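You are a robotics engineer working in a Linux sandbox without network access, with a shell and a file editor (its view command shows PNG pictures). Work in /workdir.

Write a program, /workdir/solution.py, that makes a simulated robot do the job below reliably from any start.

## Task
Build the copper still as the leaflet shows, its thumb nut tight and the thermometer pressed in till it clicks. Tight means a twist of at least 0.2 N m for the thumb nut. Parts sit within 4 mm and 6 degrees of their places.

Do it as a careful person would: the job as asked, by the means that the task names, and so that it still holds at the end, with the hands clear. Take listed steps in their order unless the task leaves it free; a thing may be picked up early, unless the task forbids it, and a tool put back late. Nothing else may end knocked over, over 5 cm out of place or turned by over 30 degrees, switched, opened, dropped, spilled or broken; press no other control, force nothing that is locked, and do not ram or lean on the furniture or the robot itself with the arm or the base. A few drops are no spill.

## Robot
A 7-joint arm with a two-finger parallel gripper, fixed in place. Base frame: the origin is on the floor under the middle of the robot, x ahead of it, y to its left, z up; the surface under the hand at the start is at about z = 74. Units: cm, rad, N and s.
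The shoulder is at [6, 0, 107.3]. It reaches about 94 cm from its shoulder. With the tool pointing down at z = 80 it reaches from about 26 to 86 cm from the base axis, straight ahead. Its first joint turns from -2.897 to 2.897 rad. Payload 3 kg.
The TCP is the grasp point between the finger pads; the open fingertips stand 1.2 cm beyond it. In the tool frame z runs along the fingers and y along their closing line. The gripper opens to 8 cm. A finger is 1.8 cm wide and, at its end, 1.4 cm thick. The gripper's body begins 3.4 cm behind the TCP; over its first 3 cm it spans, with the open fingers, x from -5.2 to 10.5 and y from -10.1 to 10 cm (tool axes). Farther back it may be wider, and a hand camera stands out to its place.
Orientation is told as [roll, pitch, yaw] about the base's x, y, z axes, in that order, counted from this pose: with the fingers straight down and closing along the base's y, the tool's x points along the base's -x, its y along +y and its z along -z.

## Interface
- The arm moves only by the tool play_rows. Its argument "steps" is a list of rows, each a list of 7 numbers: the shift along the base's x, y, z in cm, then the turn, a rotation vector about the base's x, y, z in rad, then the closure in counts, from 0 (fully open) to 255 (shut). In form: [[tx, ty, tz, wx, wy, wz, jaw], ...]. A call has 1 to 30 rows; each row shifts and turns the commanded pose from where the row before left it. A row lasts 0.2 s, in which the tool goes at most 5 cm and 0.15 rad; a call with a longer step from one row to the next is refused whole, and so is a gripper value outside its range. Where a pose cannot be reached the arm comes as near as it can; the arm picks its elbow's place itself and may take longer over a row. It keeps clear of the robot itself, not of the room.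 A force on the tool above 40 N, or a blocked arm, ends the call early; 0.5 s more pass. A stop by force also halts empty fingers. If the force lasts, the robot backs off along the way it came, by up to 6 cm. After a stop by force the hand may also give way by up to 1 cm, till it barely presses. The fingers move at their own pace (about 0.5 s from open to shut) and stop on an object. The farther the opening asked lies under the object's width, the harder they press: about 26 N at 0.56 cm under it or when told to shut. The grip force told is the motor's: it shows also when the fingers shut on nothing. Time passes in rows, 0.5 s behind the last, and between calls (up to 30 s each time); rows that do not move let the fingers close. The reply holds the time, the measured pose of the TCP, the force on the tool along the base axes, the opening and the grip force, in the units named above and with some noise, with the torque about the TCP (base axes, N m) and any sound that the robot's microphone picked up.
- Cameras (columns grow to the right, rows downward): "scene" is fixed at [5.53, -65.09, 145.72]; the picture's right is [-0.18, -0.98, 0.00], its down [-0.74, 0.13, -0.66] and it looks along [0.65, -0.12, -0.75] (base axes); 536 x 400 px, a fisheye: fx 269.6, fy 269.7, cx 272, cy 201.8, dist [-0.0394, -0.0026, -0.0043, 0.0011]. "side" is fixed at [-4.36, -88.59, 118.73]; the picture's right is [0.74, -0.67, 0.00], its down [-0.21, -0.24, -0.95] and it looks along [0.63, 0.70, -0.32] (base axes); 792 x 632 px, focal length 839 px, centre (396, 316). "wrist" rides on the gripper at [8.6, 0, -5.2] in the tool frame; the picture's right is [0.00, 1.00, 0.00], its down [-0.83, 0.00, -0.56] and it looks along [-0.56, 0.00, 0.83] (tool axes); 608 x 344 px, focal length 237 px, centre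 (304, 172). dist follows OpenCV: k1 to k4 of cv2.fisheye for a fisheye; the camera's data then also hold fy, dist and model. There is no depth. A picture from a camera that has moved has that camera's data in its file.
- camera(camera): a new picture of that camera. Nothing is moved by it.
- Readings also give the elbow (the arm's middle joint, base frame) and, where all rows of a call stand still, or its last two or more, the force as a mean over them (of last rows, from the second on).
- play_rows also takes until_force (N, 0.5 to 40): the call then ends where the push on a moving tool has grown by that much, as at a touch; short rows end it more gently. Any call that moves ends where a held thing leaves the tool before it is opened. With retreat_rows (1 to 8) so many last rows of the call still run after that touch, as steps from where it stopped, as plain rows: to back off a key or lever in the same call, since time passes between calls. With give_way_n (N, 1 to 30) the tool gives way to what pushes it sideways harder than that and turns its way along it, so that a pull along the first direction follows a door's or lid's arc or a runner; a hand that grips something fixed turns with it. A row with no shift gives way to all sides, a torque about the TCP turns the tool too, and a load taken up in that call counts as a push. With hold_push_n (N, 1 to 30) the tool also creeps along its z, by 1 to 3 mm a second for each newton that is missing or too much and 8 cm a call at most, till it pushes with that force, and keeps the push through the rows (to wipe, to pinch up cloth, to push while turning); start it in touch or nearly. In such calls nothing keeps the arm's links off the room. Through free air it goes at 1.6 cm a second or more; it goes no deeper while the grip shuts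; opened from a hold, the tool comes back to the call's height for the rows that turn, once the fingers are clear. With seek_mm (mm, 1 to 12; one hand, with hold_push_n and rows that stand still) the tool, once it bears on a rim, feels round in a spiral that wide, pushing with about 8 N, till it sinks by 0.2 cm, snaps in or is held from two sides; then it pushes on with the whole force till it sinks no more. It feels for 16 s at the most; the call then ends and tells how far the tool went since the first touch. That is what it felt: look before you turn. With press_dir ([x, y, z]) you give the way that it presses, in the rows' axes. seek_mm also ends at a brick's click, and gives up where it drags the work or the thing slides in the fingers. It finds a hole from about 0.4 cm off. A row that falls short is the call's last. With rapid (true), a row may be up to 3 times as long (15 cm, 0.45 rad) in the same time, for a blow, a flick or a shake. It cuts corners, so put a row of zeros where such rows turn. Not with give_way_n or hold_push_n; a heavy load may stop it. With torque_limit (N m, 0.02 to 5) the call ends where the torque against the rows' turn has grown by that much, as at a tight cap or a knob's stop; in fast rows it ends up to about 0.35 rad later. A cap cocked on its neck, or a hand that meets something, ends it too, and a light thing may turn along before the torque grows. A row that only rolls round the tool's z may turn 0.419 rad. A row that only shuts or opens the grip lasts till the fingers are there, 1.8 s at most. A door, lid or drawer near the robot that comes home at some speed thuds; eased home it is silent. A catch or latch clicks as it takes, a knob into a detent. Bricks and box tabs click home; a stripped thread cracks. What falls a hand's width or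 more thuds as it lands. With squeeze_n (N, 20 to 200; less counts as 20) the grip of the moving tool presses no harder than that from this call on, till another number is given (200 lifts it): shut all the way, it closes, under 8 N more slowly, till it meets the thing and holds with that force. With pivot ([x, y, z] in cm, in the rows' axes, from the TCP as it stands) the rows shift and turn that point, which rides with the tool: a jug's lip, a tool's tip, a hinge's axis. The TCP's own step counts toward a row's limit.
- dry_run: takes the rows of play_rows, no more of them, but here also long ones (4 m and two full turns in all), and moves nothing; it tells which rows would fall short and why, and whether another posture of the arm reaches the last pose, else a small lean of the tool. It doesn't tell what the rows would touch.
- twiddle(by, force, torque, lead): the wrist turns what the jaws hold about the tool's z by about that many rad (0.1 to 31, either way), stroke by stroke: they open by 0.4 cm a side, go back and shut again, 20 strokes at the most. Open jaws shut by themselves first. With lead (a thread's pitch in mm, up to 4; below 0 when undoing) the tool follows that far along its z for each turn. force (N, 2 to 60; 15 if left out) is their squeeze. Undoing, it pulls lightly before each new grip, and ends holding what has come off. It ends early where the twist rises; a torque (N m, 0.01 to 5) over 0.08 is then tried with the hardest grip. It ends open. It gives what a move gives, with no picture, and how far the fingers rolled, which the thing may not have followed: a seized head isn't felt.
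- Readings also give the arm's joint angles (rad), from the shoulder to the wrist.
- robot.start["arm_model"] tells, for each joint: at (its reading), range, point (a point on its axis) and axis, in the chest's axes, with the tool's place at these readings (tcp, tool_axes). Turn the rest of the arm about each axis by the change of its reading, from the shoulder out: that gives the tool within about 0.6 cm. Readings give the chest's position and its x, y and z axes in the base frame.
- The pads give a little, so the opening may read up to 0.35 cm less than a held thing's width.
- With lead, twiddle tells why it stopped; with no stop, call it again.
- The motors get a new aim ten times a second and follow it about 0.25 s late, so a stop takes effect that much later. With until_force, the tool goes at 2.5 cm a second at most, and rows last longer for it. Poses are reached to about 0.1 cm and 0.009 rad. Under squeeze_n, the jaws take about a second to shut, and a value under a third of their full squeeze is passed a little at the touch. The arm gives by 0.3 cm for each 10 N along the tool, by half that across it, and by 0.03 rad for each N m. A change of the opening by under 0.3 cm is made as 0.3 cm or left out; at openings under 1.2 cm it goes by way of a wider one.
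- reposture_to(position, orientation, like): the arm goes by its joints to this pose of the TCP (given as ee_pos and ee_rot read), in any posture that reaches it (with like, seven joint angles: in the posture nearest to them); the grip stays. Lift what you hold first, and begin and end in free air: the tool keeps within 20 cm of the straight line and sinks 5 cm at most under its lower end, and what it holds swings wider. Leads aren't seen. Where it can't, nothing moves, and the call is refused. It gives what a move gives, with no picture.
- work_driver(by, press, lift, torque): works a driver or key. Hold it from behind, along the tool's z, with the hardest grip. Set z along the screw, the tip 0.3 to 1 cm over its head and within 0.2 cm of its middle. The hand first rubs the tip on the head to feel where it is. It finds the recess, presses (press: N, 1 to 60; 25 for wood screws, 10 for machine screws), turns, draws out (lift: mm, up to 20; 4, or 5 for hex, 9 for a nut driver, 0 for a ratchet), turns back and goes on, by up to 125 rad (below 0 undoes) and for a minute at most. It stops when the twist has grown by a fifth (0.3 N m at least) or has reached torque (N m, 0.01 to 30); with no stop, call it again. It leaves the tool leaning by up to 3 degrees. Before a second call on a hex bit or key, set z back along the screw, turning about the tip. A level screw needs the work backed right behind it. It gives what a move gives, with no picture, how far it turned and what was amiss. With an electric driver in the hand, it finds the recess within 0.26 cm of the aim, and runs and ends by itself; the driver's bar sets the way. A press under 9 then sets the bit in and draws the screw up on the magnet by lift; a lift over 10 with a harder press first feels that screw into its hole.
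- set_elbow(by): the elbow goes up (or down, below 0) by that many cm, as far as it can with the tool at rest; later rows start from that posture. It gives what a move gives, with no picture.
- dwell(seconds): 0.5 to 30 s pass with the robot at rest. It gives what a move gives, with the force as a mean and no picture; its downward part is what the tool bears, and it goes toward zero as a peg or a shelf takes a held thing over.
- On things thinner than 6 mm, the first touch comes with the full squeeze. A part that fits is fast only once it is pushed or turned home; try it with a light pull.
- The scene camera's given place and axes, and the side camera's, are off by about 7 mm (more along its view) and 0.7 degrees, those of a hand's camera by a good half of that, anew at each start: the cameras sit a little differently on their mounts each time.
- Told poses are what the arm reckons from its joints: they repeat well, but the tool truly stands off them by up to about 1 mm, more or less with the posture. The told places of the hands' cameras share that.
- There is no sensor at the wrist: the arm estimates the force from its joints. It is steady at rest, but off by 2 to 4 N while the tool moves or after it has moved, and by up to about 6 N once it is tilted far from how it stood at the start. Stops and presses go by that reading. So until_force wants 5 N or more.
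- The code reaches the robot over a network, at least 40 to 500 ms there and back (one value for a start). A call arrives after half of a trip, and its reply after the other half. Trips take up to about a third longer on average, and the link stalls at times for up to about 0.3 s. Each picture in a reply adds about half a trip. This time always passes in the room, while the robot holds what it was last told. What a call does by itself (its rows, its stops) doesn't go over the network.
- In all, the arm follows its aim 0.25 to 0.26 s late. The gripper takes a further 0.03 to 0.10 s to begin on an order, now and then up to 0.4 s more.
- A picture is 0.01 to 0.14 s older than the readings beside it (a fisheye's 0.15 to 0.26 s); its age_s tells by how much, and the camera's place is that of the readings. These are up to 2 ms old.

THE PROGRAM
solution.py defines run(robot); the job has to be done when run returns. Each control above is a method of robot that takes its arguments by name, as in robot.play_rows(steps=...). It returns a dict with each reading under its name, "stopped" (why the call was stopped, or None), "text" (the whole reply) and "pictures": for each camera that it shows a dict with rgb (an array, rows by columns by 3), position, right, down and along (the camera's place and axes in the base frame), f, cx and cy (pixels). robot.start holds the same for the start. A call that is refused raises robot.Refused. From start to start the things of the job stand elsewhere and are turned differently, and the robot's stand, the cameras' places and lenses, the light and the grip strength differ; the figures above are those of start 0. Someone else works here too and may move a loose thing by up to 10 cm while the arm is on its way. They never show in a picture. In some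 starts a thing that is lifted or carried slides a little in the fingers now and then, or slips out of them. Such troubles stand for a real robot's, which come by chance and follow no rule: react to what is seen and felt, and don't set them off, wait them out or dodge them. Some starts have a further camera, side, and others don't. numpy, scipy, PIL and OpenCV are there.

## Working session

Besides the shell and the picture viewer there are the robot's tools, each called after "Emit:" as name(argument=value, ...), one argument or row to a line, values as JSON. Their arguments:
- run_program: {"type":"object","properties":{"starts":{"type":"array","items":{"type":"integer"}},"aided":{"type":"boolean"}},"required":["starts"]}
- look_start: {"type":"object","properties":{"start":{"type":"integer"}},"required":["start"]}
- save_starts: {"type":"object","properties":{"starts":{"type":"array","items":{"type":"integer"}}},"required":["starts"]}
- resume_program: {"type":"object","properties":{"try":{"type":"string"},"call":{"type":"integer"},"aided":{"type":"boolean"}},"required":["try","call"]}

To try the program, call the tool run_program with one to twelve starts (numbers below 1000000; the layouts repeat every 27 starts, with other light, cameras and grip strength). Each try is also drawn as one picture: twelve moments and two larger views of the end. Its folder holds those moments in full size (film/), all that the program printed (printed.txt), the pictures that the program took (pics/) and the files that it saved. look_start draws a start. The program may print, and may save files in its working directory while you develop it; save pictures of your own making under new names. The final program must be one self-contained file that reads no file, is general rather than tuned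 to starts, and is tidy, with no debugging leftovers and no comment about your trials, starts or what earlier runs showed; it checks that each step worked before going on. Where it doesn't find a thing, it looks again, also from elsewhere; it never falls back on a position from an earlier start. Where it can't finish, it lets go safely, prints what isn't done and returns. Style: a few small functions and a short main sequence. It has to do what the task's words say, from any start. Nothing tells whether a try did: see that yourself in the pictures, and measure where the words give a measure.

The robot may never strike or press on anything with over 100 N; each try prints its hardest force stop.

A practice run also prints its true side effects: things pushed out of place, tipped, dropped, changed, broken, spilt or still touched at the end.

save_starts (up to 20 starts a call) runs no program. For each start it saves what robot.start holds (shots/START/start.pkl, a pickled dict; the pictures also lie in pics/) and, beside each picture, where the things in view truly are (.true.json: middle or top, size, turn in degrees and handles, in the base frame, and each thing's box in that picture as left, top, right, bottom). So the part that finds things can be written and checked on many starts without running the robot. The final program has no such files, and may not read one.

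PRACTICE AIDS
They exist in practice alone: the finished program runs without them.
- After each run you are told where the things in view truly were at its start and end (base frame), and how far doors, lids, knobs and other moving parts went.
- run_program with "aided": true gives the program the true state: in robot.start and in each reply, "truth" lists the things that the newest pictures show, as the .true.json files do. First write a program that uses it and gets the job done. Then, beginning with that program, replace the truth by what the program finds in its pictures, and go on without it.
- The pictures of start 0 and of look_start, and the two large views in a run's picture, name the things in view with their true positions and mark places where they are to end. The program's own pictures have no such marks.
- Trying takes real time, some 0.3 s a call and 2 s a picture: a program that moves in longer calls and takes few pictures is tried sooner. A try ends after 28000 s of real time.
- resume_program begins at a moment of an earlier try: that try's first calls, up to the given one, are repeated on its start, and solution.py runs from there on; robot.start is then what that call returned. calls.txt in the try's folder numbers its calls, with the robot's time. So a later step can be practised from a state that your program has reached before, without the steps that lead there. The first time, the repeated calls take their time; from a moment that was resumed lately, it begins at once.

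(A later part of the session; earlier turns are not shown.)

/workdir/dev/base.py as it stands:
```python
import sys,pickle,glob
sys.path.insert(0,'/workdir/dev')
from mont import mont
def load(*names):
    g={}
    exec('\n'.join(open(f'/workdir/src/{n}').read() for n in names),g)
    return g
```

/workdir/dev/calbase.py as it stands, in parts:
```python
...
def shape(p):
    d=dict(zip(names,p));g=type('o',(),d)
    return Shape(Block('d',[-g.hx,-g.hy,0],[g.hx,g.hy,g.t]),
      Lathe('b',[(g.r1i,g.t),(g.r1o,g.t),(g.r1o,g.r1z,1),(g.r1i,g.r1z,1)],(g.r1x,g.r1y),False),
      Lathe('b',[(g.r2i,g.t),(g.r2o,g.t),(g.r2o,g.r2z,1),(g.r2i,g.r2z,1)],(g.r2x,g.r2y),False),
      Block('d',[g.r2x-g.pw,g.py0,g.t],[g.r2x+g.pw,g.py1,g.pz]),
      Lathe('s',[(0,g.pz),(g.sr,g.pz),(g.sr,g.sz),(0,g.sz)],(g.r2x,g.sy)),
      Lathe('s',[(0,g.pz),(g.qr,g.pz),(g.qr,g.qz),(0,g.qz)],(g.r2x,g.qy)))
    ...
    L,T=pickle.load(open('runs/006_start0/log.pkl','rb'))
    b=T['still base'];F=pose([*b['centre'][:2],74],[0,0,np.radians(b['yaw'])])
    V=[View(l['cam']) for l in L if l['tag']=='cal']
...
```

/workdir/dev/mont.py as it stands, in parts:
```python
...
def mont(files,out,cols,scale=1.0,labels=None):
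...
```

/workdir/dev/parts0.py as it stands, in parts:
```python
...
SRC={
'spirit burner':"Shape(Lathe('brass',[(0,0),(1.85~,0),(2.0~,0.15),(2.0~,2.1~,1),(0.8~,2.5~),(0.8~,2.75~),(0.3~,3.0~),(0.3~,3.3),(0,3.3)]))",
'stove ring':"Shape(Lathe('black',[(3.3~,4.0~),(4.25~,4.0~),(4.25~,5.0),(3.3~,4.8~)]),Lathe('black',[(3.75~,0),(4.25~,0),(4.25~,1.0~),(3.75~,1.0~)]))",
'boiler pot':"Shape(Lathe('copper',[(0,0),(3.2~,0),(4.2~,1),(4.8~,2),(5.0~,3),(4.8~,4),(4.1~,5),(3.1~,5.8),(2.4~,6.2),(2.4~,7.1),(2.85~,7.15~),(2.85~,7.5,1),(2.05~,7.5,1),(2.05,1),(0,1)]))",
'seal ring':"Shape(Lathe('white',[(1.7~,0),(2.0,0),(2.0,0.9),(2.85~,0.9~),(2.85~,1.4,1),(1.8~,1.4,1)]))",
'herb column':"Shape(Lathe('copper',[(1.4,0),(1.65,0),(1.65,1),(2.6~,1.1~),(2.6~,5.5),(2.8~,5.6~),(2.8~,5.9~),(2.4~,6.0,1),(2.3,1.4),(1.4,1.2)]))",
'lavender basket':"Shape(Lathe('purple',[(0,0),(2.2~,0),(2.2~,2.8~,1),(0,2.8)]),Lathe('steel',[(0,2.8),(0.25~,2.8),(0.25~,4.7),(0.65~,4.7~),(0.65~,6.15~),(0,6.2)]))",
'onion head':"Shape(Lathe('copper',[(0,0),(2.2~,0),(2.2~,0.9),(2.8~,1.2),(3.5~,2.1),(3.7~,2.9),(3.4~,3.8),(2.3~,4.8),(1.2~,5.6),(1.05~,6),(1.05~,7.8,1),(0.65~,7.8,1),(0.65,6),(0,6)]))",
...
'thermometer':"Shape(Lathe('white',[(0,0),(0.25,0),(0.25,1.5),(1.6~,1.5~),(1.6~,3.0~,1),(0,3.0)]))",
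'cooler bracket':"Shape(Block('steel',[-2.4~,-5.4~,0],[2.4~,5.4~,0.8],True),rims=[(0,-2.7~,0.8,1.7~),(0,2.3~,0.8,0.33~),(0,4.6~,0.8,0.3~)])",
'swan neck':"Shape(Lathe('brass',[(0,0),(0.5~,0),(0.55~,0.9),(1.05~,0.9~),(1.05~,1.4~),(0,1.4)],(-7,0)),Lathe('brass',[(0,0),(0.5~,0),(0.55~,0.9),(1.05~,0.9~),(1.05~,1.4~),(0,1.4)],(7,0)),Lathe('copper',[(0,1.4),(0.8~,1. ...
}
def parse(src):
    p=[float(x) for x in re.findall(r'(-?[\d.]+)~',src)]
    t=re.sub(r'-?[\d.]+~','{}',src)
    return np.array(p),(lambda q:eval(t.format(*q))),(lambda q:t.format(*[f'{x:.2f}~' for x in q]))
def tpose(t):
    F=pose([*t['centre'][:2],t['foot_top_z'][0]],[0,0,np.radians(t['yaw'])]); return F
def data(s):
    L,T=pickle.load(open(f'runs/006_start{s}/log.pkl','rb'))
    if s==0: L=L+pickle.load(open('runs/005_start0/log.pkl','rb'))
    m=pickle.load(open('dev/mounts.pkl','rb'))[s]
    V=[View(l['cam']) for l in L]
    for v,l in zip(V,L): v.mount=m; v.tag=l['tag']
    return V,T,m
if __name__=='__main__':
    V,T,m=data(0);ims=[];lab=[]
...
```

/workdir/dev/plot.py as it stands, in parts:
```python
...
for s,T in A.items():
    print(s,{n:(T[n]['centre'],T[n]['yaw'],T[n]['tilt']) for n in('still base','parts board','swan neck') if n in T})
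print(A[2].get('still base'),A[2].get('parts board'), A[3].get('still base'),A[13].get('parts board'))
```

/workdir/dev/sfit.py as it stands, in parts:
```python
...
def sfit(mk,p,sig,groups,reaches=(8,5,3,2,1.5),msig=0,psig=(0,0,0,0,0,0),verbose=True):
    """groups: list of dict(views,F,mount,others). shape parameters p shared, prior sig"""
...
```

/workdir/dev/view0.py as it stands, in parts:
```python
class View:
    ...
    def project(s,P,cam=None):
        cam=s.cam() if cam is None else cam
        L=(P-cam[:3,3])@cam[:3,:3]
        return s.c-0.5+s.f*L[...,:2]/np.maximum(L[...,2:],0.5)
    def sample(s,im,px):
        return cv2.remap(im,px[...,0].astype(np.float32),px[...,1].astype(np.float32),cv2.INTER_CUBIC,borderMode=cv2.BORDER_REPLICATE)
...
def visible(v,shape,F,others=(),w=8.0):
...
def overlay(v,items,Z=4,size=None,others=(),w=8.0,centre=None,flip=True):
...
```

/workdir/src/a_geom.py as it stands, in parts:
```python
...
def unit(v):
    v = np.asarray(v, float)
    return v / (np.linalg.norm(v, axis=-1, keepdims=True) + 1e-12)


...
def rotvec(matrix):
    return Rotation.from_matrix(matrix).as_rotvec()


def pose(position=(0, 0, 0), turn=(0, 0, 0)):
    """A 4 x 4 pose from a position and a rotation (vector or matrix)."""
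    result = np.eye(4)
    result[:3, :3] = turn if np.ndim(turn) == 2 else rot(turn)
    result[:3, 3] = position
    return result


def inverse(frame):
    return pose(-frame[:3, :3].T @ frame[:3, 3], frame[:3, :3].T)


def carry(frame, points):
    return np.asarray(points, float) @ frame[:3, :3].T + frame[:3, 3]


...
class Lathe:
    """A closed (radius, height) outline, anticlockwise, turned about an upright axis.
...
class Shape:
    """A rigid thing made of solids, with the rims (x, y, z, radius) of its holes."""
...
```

View /workdir/dev/v/m.png

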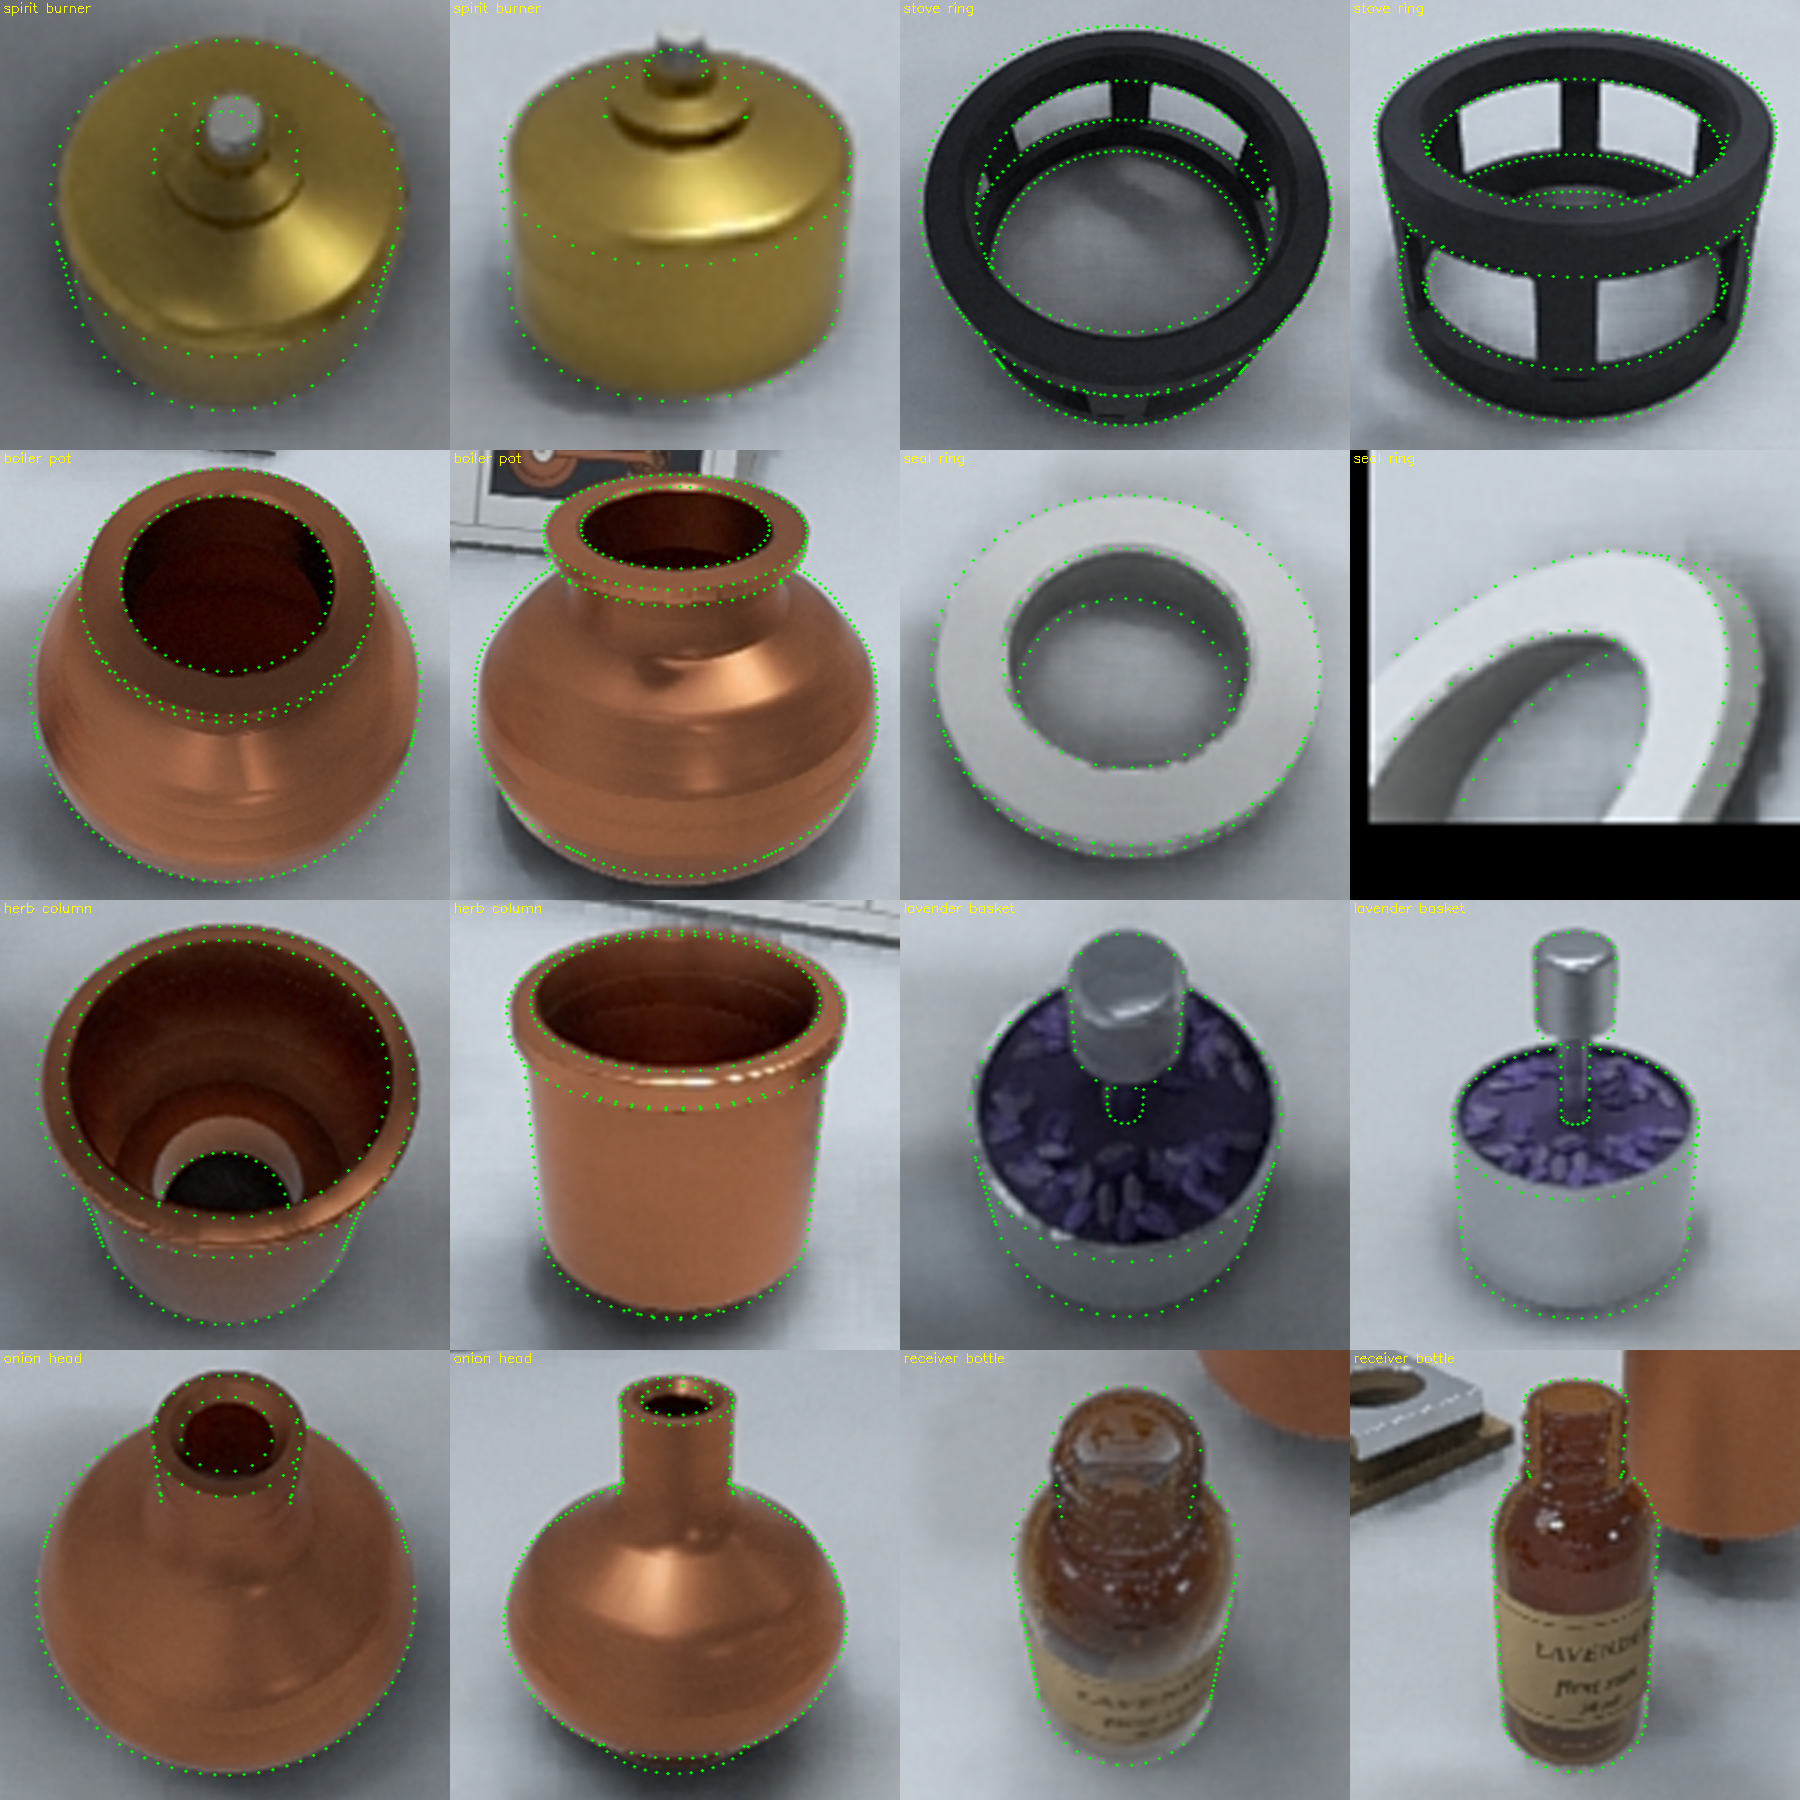

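```bash
cd /workdir; export OMP_NUM_THREADS=1 OPENBLAS_NUM_THREADS=1; cat > dev/fitparts.py <<'E'
from parts0 import *
SRC['spirit burner']="Shape(Lathe('brass',[(0,0),(1.85,0),(2.0~,0.15),(2.0~,2.2~),(0.85,2.65),(0.85,2.9),(0.35,3.1),(0.3,3.3),(0,3.3)]))"
SRC['lavender basket']=SRC['lavender basket'].replace("(2.2~,2.8~,1),(0,2.8)]","(2.2,2.9~),(2.1~,2.9~,1),(0,2.8)]")
D={s:data(s) for s in (0,2,6,13,20)}
from calbase import shape as bshape
BS=bshape([1.8,14,7.5,-7,-1.2,3.65,2.13,2.3,7,-1.2,2.3,1.7,2.85,1.1,2.65,6.75,11.4,3.8,.3,13.2,6.15,.25,12.4])
SH={n:(lambda a:a[1](a[0]))(parse(s)) for n,s in SRC.items()}
ims=[];lab=[]
for n in list(SRC)[int(sys.argv[1]):int(sys.argv[2])]:
    p,mk,fmt=parse(SRC[n]);G=[]
    for s,(V,T,m) in D.items():
        F=tpose(T[n])
        if T[n]['tilt']: continue
        oth=[(SH[k],tpose(T[k])) for k in SH if k!=n and np.linalg.norm(np.subtract(T[k]['centre'],T[n]['centre']))<25]+[(BS,tpose(T['still base']))]
        vs=sorted([v for v in V if len(visible(v,SH[n],F)[0])>40],key=lambda v:np.linalg.norm(v.told[:3,3]-F[:3,3]))[:8 if s==0 else 2]
        G.append(dict(views=vs,F=F,mount=m,others=oth))
    p=sfit(mk,p,0.15,G,(5,4,3,2,2,1.5,1.5),0,(.15,.15,.03,0,0,.01 if n in('swan neck','cooler bracket') else 0),False)
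    print(repr(n)+':"'+fmt(p)+'",',' '.join(str(g['d'][:2].round(2)) for g in G))
    for v in G[0]['views'][:2]: ims.append(overlay(v,[(mk(p),G[0]['F'])],0,450));lab.append(n)
mont(ims,sys.argv[3],4,1,lab)
E
python3 dev/fitparts.py 0 8 dev/v/m.png > /tmp/a.txt & python3 dev/fitparts.py 8 14 dev/v/m2.png; wait; cat /tmp/a.txt
```

```text
'cooler jacket':"Shape(Lathe('copper',[(0,0),(0.35,0),(0.35,1.4),(1.6,1.4),(1.6,2.4),(2.76~,2.29~),(2.79~,11.3),(2.92~,11.40~),(2.92~,11.77~),(2.57~,11.8,1),(2.5,2.8),(0,2.8)]))", [ 0.01 -0.05] [0.04 0.03] [ 0.04 -0.11] [-0.05  0.04] [ 0.04 -0.05]
'cooling coil':"Shape(Lathe('copper',[(0,0),(2.19~,0),(2.39~,0.36~),(2.16~,0.5),(2.21~,7.8),(0,7.8)]),Lathe('brass',[(2.15~,8.35~),(2.41~,8.41~),(2.24~,8.67~),(2.12~,8.78~)]),Lathe('brass',[(0,10.5),(0.5,10.5),(1.06~,10.95~),(1.09~,13.1,1),(0.66~,13.1,1),(0.6,11.5),(0,11.5)]))", [-0.04 -0.07] [-0.06  0.06] [-0.01 -0.02] [-0.1  -0.01] [ 0.02 -0.01]
'thumb nut':"Shape(Lathe('brass',[(0.3,0),(0.8,0),(0.8,0.3),(1.30~,0.31~),(1.35~,1.54~,1),(0.29~,1.6,1)]))", [ 0.06 -0.03] [-0.01  0.05] [ 0.04 -0.13] [-0.08  0.07] [ 0.01 -0.03]
'thermometer':"Shape(Lathe('white',[(0,0),(0.25,0),(0.25,1.5),(1.56~,1.43~),(1.53~,3.03~,1),(0,3.0)]))", [-0.01  0.02] [-0.    0.07] [-0.02 -0.07] [-0.06  0.09] [0.04 0.03]
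'cooler bracket':"Shape(Block('steel',[-2.40~,-5.34~,0],[2.40~,5.42~,0.8],True),rims=[(0,-2.75~,0.8,1.65~),(0,2.25~,0.8,0.32~),(0,4.45~,0.8,0.32~)])", [ 0.   -0.03] [-0.11  0.05] [ 0.01 -0.12] [-0.1   0.11] [0.04 0.03]
'swan neck':"Shape(Lathe('brass',[(0,0),(0.39~,0),(0.62~,0.9),(0.94~,0.88~),(1.03~,1.49~),(0,1.4)],(-7,0)),Lathe('brass',[(0,0),(0.42~,0),(0.58~,0.9),(0.97~,0.87~),(1.03~,1.49~),(0,1.4)],(7,0)),Lathe('copper',[(0,1.4),(0.79~,1.4),(0.77~,5.4,1),(0.33~,5.4,1),(0.3,4),(0,4)],(-7,0)),Pipe('copper',0.51~,[(-7,0,3.37~),(-4.5,0,4.26~),(5,0,3.77~),(6.41~,0,3.11~),(7,0,2.19~),(7,0,1.4)]))", [ 0.01 -0.03] [-0.03 -0.01] [0.06 0.  ] [0.04 0.01]
'spirit burner':"Shape(Lathe('brass',[(0,0),(1.85,0),(1.96~,0.15),(1.95~,2.26~),(0.85,2.65),(0.85,2.9),(0.35,3.1),(0.3,3.3),(0,3.3)]))", [ 0.02 -0.06] [-0.04  0.02] [ 0.02 -0.04] [-0.01  0.05] [-0.01  0.05]
'stove ring':"Shape(Lathe('black',[(3.38~,3.90~),(4.24~,3.88~),(4.15~,5.0),(3.40~,4.94~)]),Lathe('black',[(3.90~,0),(4.18~,0),(4.24~,1.22~),(3.77~,1.21~)]))", [-0.   -0.04] [-0.03 -0.1 ] [ 0.03 -0.  ] [-0.07  0.06] [0.13 0.03]
'boiler pot':"Shape(Lathe('copper',[(0,0),(3.23~,0),(4.39~,1),(4.83~,2),(4.94~,3),(4.72~,4),(3.93~,5),(3.06~,5.8),(2.38~,6.2),(2.44~,7.1),(2.81~,7.24~),(2.88~,7.5,1),(2.07~,7.5,1),(2.05,1),(0,1)]))", [-0.03 -0.05] [-0.01 -0.03] [-0.06 -0.11] [-0.01  0.03] [ 0.04 -0.02]
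'seal ring':"Shape(Lathe('white',[(1.86~,0),(2.0,0),(2.0,0.9),(2.75~,0.76~),(2.82~,1.4,1),(1.79~,1.4,1)]))", [-0.   -0.09] [-0.12 -0.07] [ 0.06 -0.03] [-0.03  0.15] [-0.03  0.02]
'herb column':"Shape(Lathe('copper',[(1.4,0),(1.65,0),(1.65,1),(2.56~,1.20~),(2.61~,5.5),(2.77~,5.53~),(2.78~,5.96~),(2.37~,6.0,1),(2.3,1.4),(1.4,1.2)]))", [ 0.01 -0.04] [-0.05  0.01] [0.06 0.04] [-0.06  0.11] [0.06 0.04]
'lavender basket':"Shape(Lathe('purple',[(0,0),(2.14~,0),(2.2,2.79~),(2.09~,2.95~,1),(0,2.8)]),Lathe('steel',[(0,2.8),(0.31~,2.8),(0.28~,4.7),(0.69~,4.83~),(0.67~,6.14~),(0,6.2)]))", [0.04 0.01] [-0.07 -0.03] [0.06 0.02] [-0.07  0.1 ] [0.06 0.  ]
'onion head':"Shape(Lathe('copper',[(0,0),(2.08~,0),(2.22~,0.9),(2.77~,1.2),(3.50~,2.1),(3.66~,2.9),(3.37~,3.8),(2.42~,4.8),(1.25~,5.6),(1.08~,6),(1.09~,7.8,1),(0.73~,7.8,1),(0.65,6),(0,6)]))", [-0.   -0.02] [-0.04  0.03] [0.03 0.02] [-0.06  0.02] [ 0.05 -0.01]
'receiver bottle':"Shape(Lathe('amber',[(0,0),(1.33~,0),(1.54~,0.2),(1.59~,5.19~),(1.28~,5.87~),(0.98~,6.28~),(0.86~,7.9),(0,7.9)]))", [-0.01  0.02] [0.03 0.01] [-0.  -0.1] [ 0.03 -0.01] [0.02 0.  ]
```

View /workdir/dev/v/m2.png

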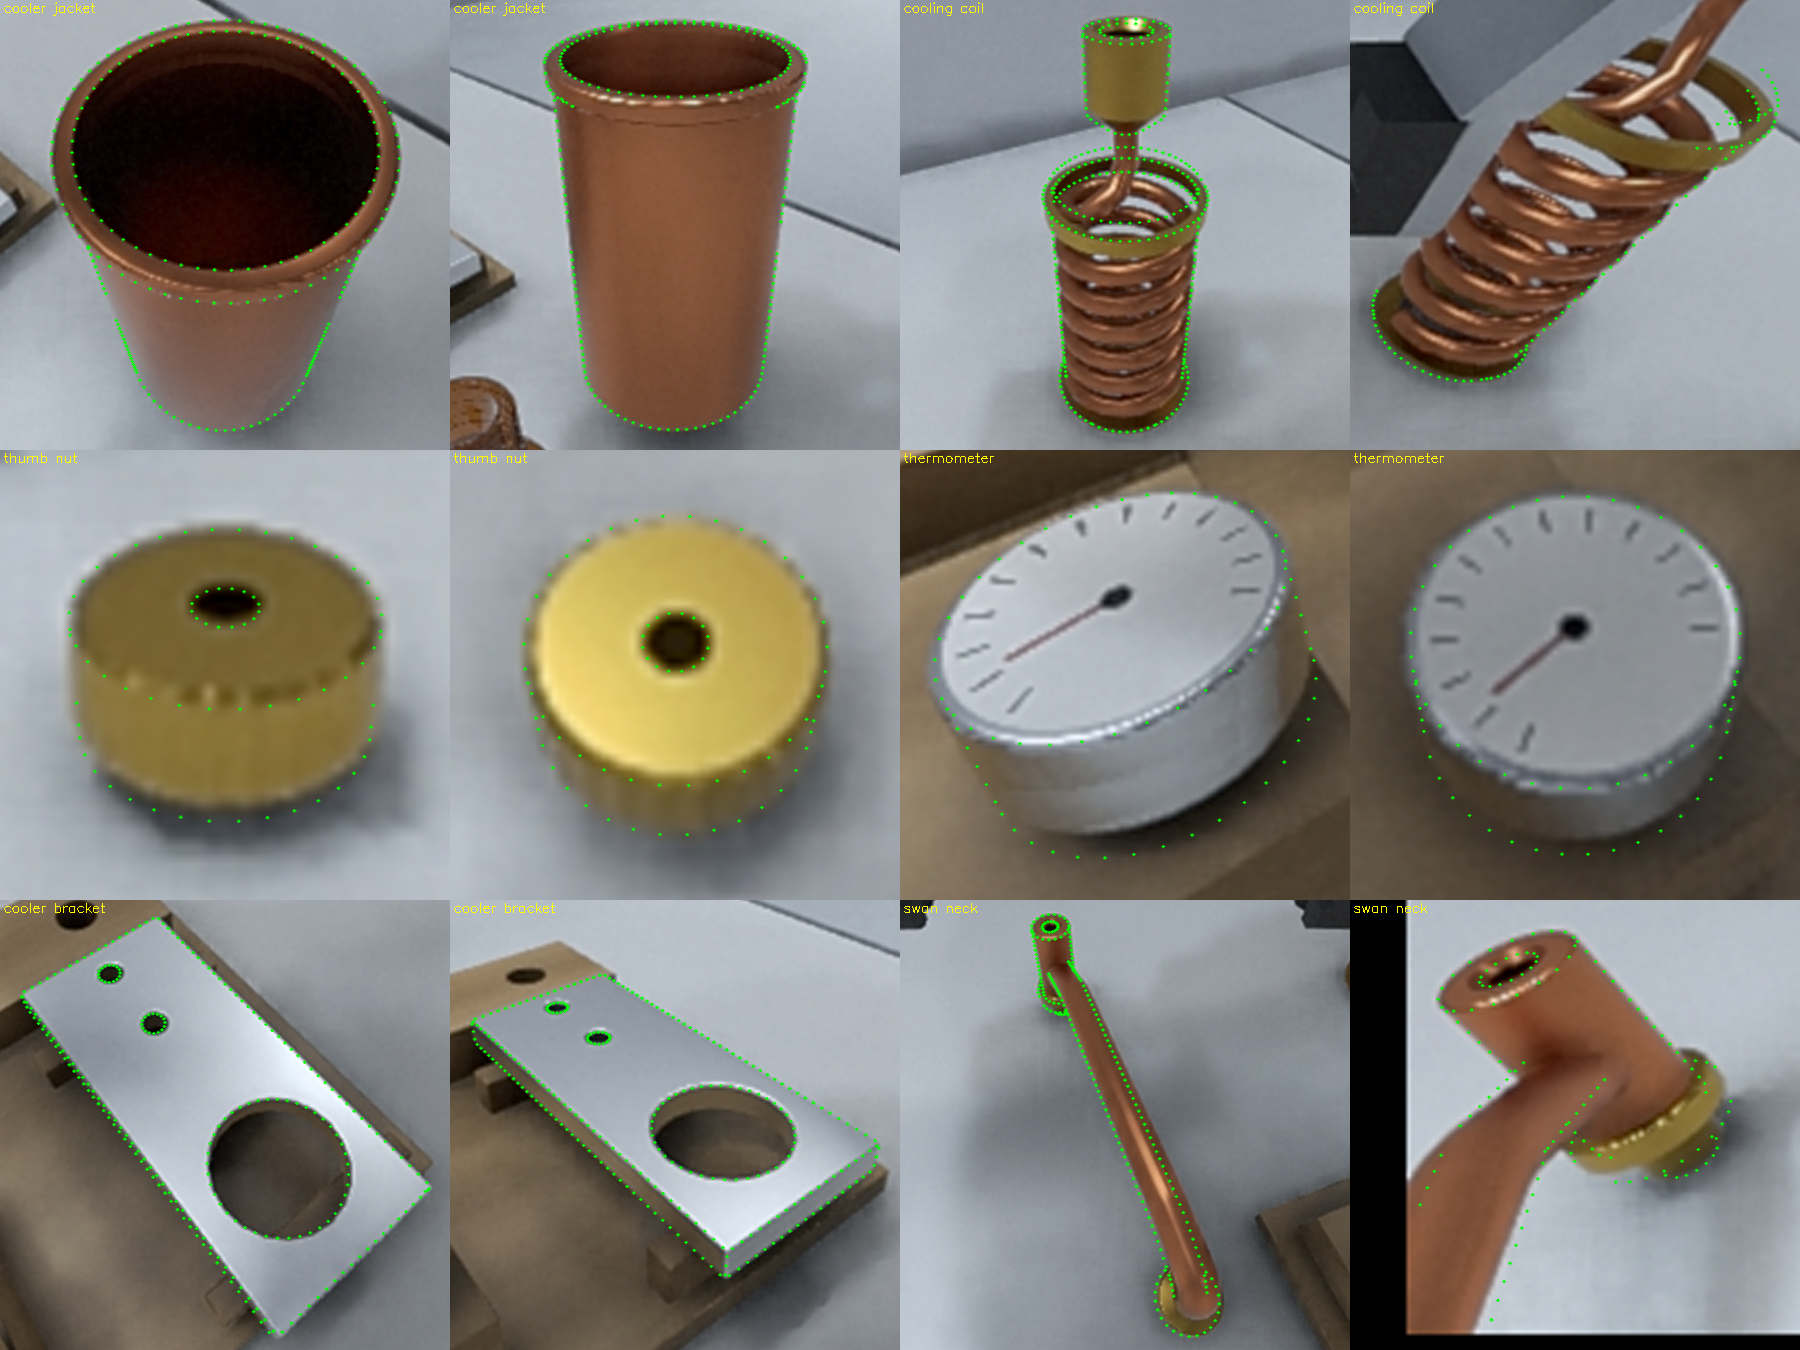

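```bash
cd /workdir; export OMP_NUM_THREADS=1 OPENBLAS_NUM_THREADS=1; cat > dev/rect.py <<'E'
from parts0 import *
def rect(v,F,o,ex,ey,xr,yr,k):
    xs=np.arange(xr[0],xr[1],1/k);ys=np.arange(yr[1],yr[0],-1/k)
    P=np.array(o)+xs[None,:,None]*np.array(ex)+ys[:,None,None]*np.array(ey)
    im=np.ascontiguousarray(np.clip(v.sample(v.rgb,v.project(carry(F,P))),0,255).astype(np.uint8)[:,:,::-1])
    st=1 if k>20 else 5
    for x in range(int(np.ceil(xr[0]/st))*st,int(xr[1])+1,st):
        cv2.putText(im,str(x),(int((x-xr[0])*k),im.shape[0]-3),0,0.35,(0,255,255))
        for y in range(int(np.ceil(yr[0]/st))*st,int(yr[1])+1,st):
            cv2.circle(im,(int((x-xr[0])*k),int((yr[1]-y)*k)),1,(0,255,0),-1)
            cv2.putText(im,str(y),(0,int((yr[1]-y)*k)),0,0.35,(0,255,255))
    return im
if __name__=='__main__':
    ims=[];c=[]
    for s in (0,2,13,20,1,11):
        V,T,m=data(s);F=tpose(T['swan neck'])
        for v in V:
            e=carry(inverse(F),v.cam()[:3,3]);px=v.project(carry(F,[[-8,0,0],[8,0,0],[-8,0,5],[8,0,5]]))
            if (px>0).all() and (px<[608,250]).all(): c.append((abs(e[1])/np.linalg.norm(e)**2,v,F))
    c.sort(key=lambda a:-a[0])
    for _,v,F in c[:2]: ims.append(rect(v,F,[0,0,0],[1,0,0],[0,0,1],(-9,9),(-1,6.5),45))
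    V,T,m=data(0);F=tpose(T['parts board'])
    v=[v for v in V if v.tag[:2]==('thermometer',62)][0]
    mont(ims,'/tmp/a.png',2)
    ims=[rect(v,F,[0,0,z],[1,0,0],[0,1,0],(-11.5,11.5),(-8.5,8.5),35) for z in(3.4,0.8)]
    mont(ims,'/tmp/b.png',2)
    V,T,m=data(20)
    ims=[rect(V[5],np.eye(4),[0,0,74],[0,-1,0],[1,0,0],(-65,-5),(70,100),13)]
    V,T,m=data(0)
    ims+=[rect(V[5],np.eye(4),[0,0,74],[0,-1,0],[1,0,0],(-65,-5),(70,100),13)]
    mont(ims,'/tmp/c.png',2)
    I=[cv2.imread(f'/tmp/{x}.png') for x in 'abc'];W=max(i.shape[1] for i in I)
    cv2.imwrite('dev/v/m.png',np.vstack([np.pad(i,((0,0),(0,W-i.shape[1]),(0,0))) for i in I]))
E
python3 dev/rect.py
```

```text
(no output)
```

View /workdir/dev/v/m.png

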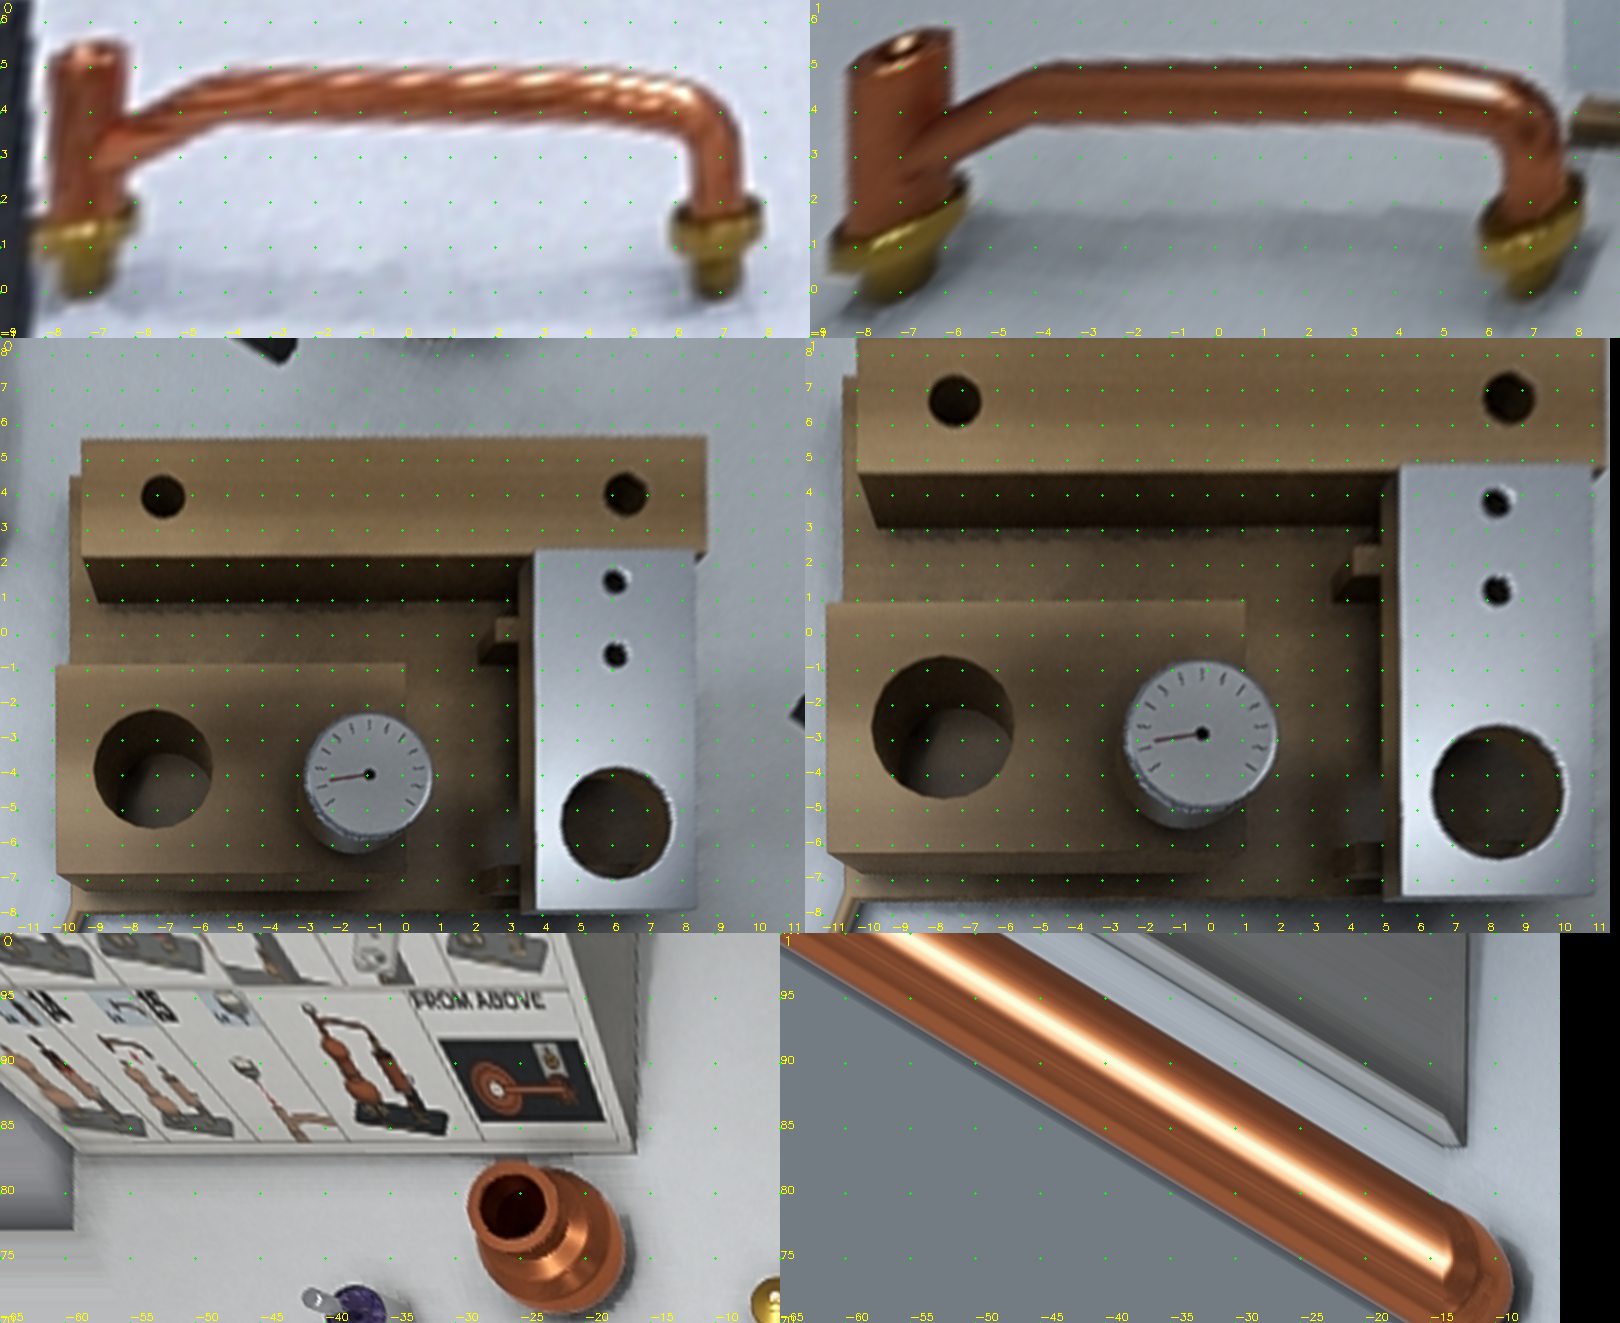

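```bash
cd /workdir; export OMP_NUM_THREADS=1 OPENBLAS_NUM_THREADS=1; cat > dev/handchk.py <<'E'
from rect import *
import os
R0=np.diag([-1.,1,-1])
M=[]
for s in (0,1,2,6,11,13,20,23):
    L,T=pickle.load(open(f'runs/006_start{s}/log.pkl','rb'))
    m=[]
    for l in L[-7:-1]:
        tool=pose(l['pos'],Rotation.from_euler('xyz',l['rot']).as_matrix()@R0)
        X=inverse(tool)@View(l['cam']).told
        m.append(np.r_[X[:3,3],rotvec(X[:3,:3]@MOUNT[:3,:3].T)*100])
    print(s,np.mean(m,0),np.std(m,0))
c=[]
for s in os.listdir('shots'):
    d=pickle.load(open(f'shots/{s}/start.pkl','rb'));v=View(d['pictures']['side'])
    tool=pose(d['ee_pos'],Rotation.from_euler('xyz',d['ee_rot']).as_matrix()@R0)
    e=carry(inverse(tool),v.told[:3,3]);px=v.project(carry(tool,[[0,0,2],[0,0,-25]]))
    if (px>0).all() and (px<[790,630]).all(): c.append((unit(e),v.f/np.linalg.norm(e),v,tool,s))
a=max(c,key=lambda k:abs(k[0][1])**4*k[1]);b=max(c,key=lambda k:abs(k[0][0])**4*k[1]);b2=sorted(c,key=lambda k:abs(k[0][1])**8*k[1])[-2]
print(a[0],a[4],b[0],b[4],b2[0])
mont([rect(a[2],a[3],[0,0,0],[1,0,0],[0,0,-1],(-12,18),(-3,32),19.9),rect(b2[2],b2[3],[0,0,0],[1,0,0],[0,0,-1],(-12,18),(-3,32),19.9),rect(b[2],b[3],[0,0,0],[0,1,0],[0,0,-1],(-15,15),(-3,32),19.9)],'dev/v/m.png',3)
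E
python3 dev/handchk.py
```

```text
0 [ 8.633 -0.016 -5.295 -0.035 -0.039 -0.136] [0.034 0.033 0.013 0.043 0.052 0.024]
1 [ 8.649  0.008 -5.298  0.005  0.014 -0.06 ] [0.028 0.031 0.008 0.149 0.125 0.066]
2 [ 8.622 -0.027 -5.306 -0.037  0.022  0.109] [0.035 0.023 0.019 0.095 0.117 0.058]
6 [ 8.633 -0.007 -5.267 -0.036 -0.06  -0.149] [0.036 0.03  0.009 0.042 0.062 0.047]
11 [ 8.631  0.022 -5.301 -0.033 -0.054  0.031] [0.03  0.031 0.019 0.095 0.117 0.047]
13 [ 8.636 -0.008 -5.292 -0.133 -0.053  0.079] [0.034 0.036 0.017 0.221 0.26  0.064]
20 [ 8.619  0.01  -5.29  -0.009 -0.014 -0.12 ] [0.036 0.042 0.021 0.08  0.088 0.06 ]
23 [ 8.648  0.002 -5.286 -0.085 -0.068  0.001] [0.027 0.027 0.009 0.168 0.111 0.059]
[ 0.219 -0.898 -0.381] 3 [ 0.747 -0.629 -0.216] 7 [ 0.373 -0.896 -0.242]
```

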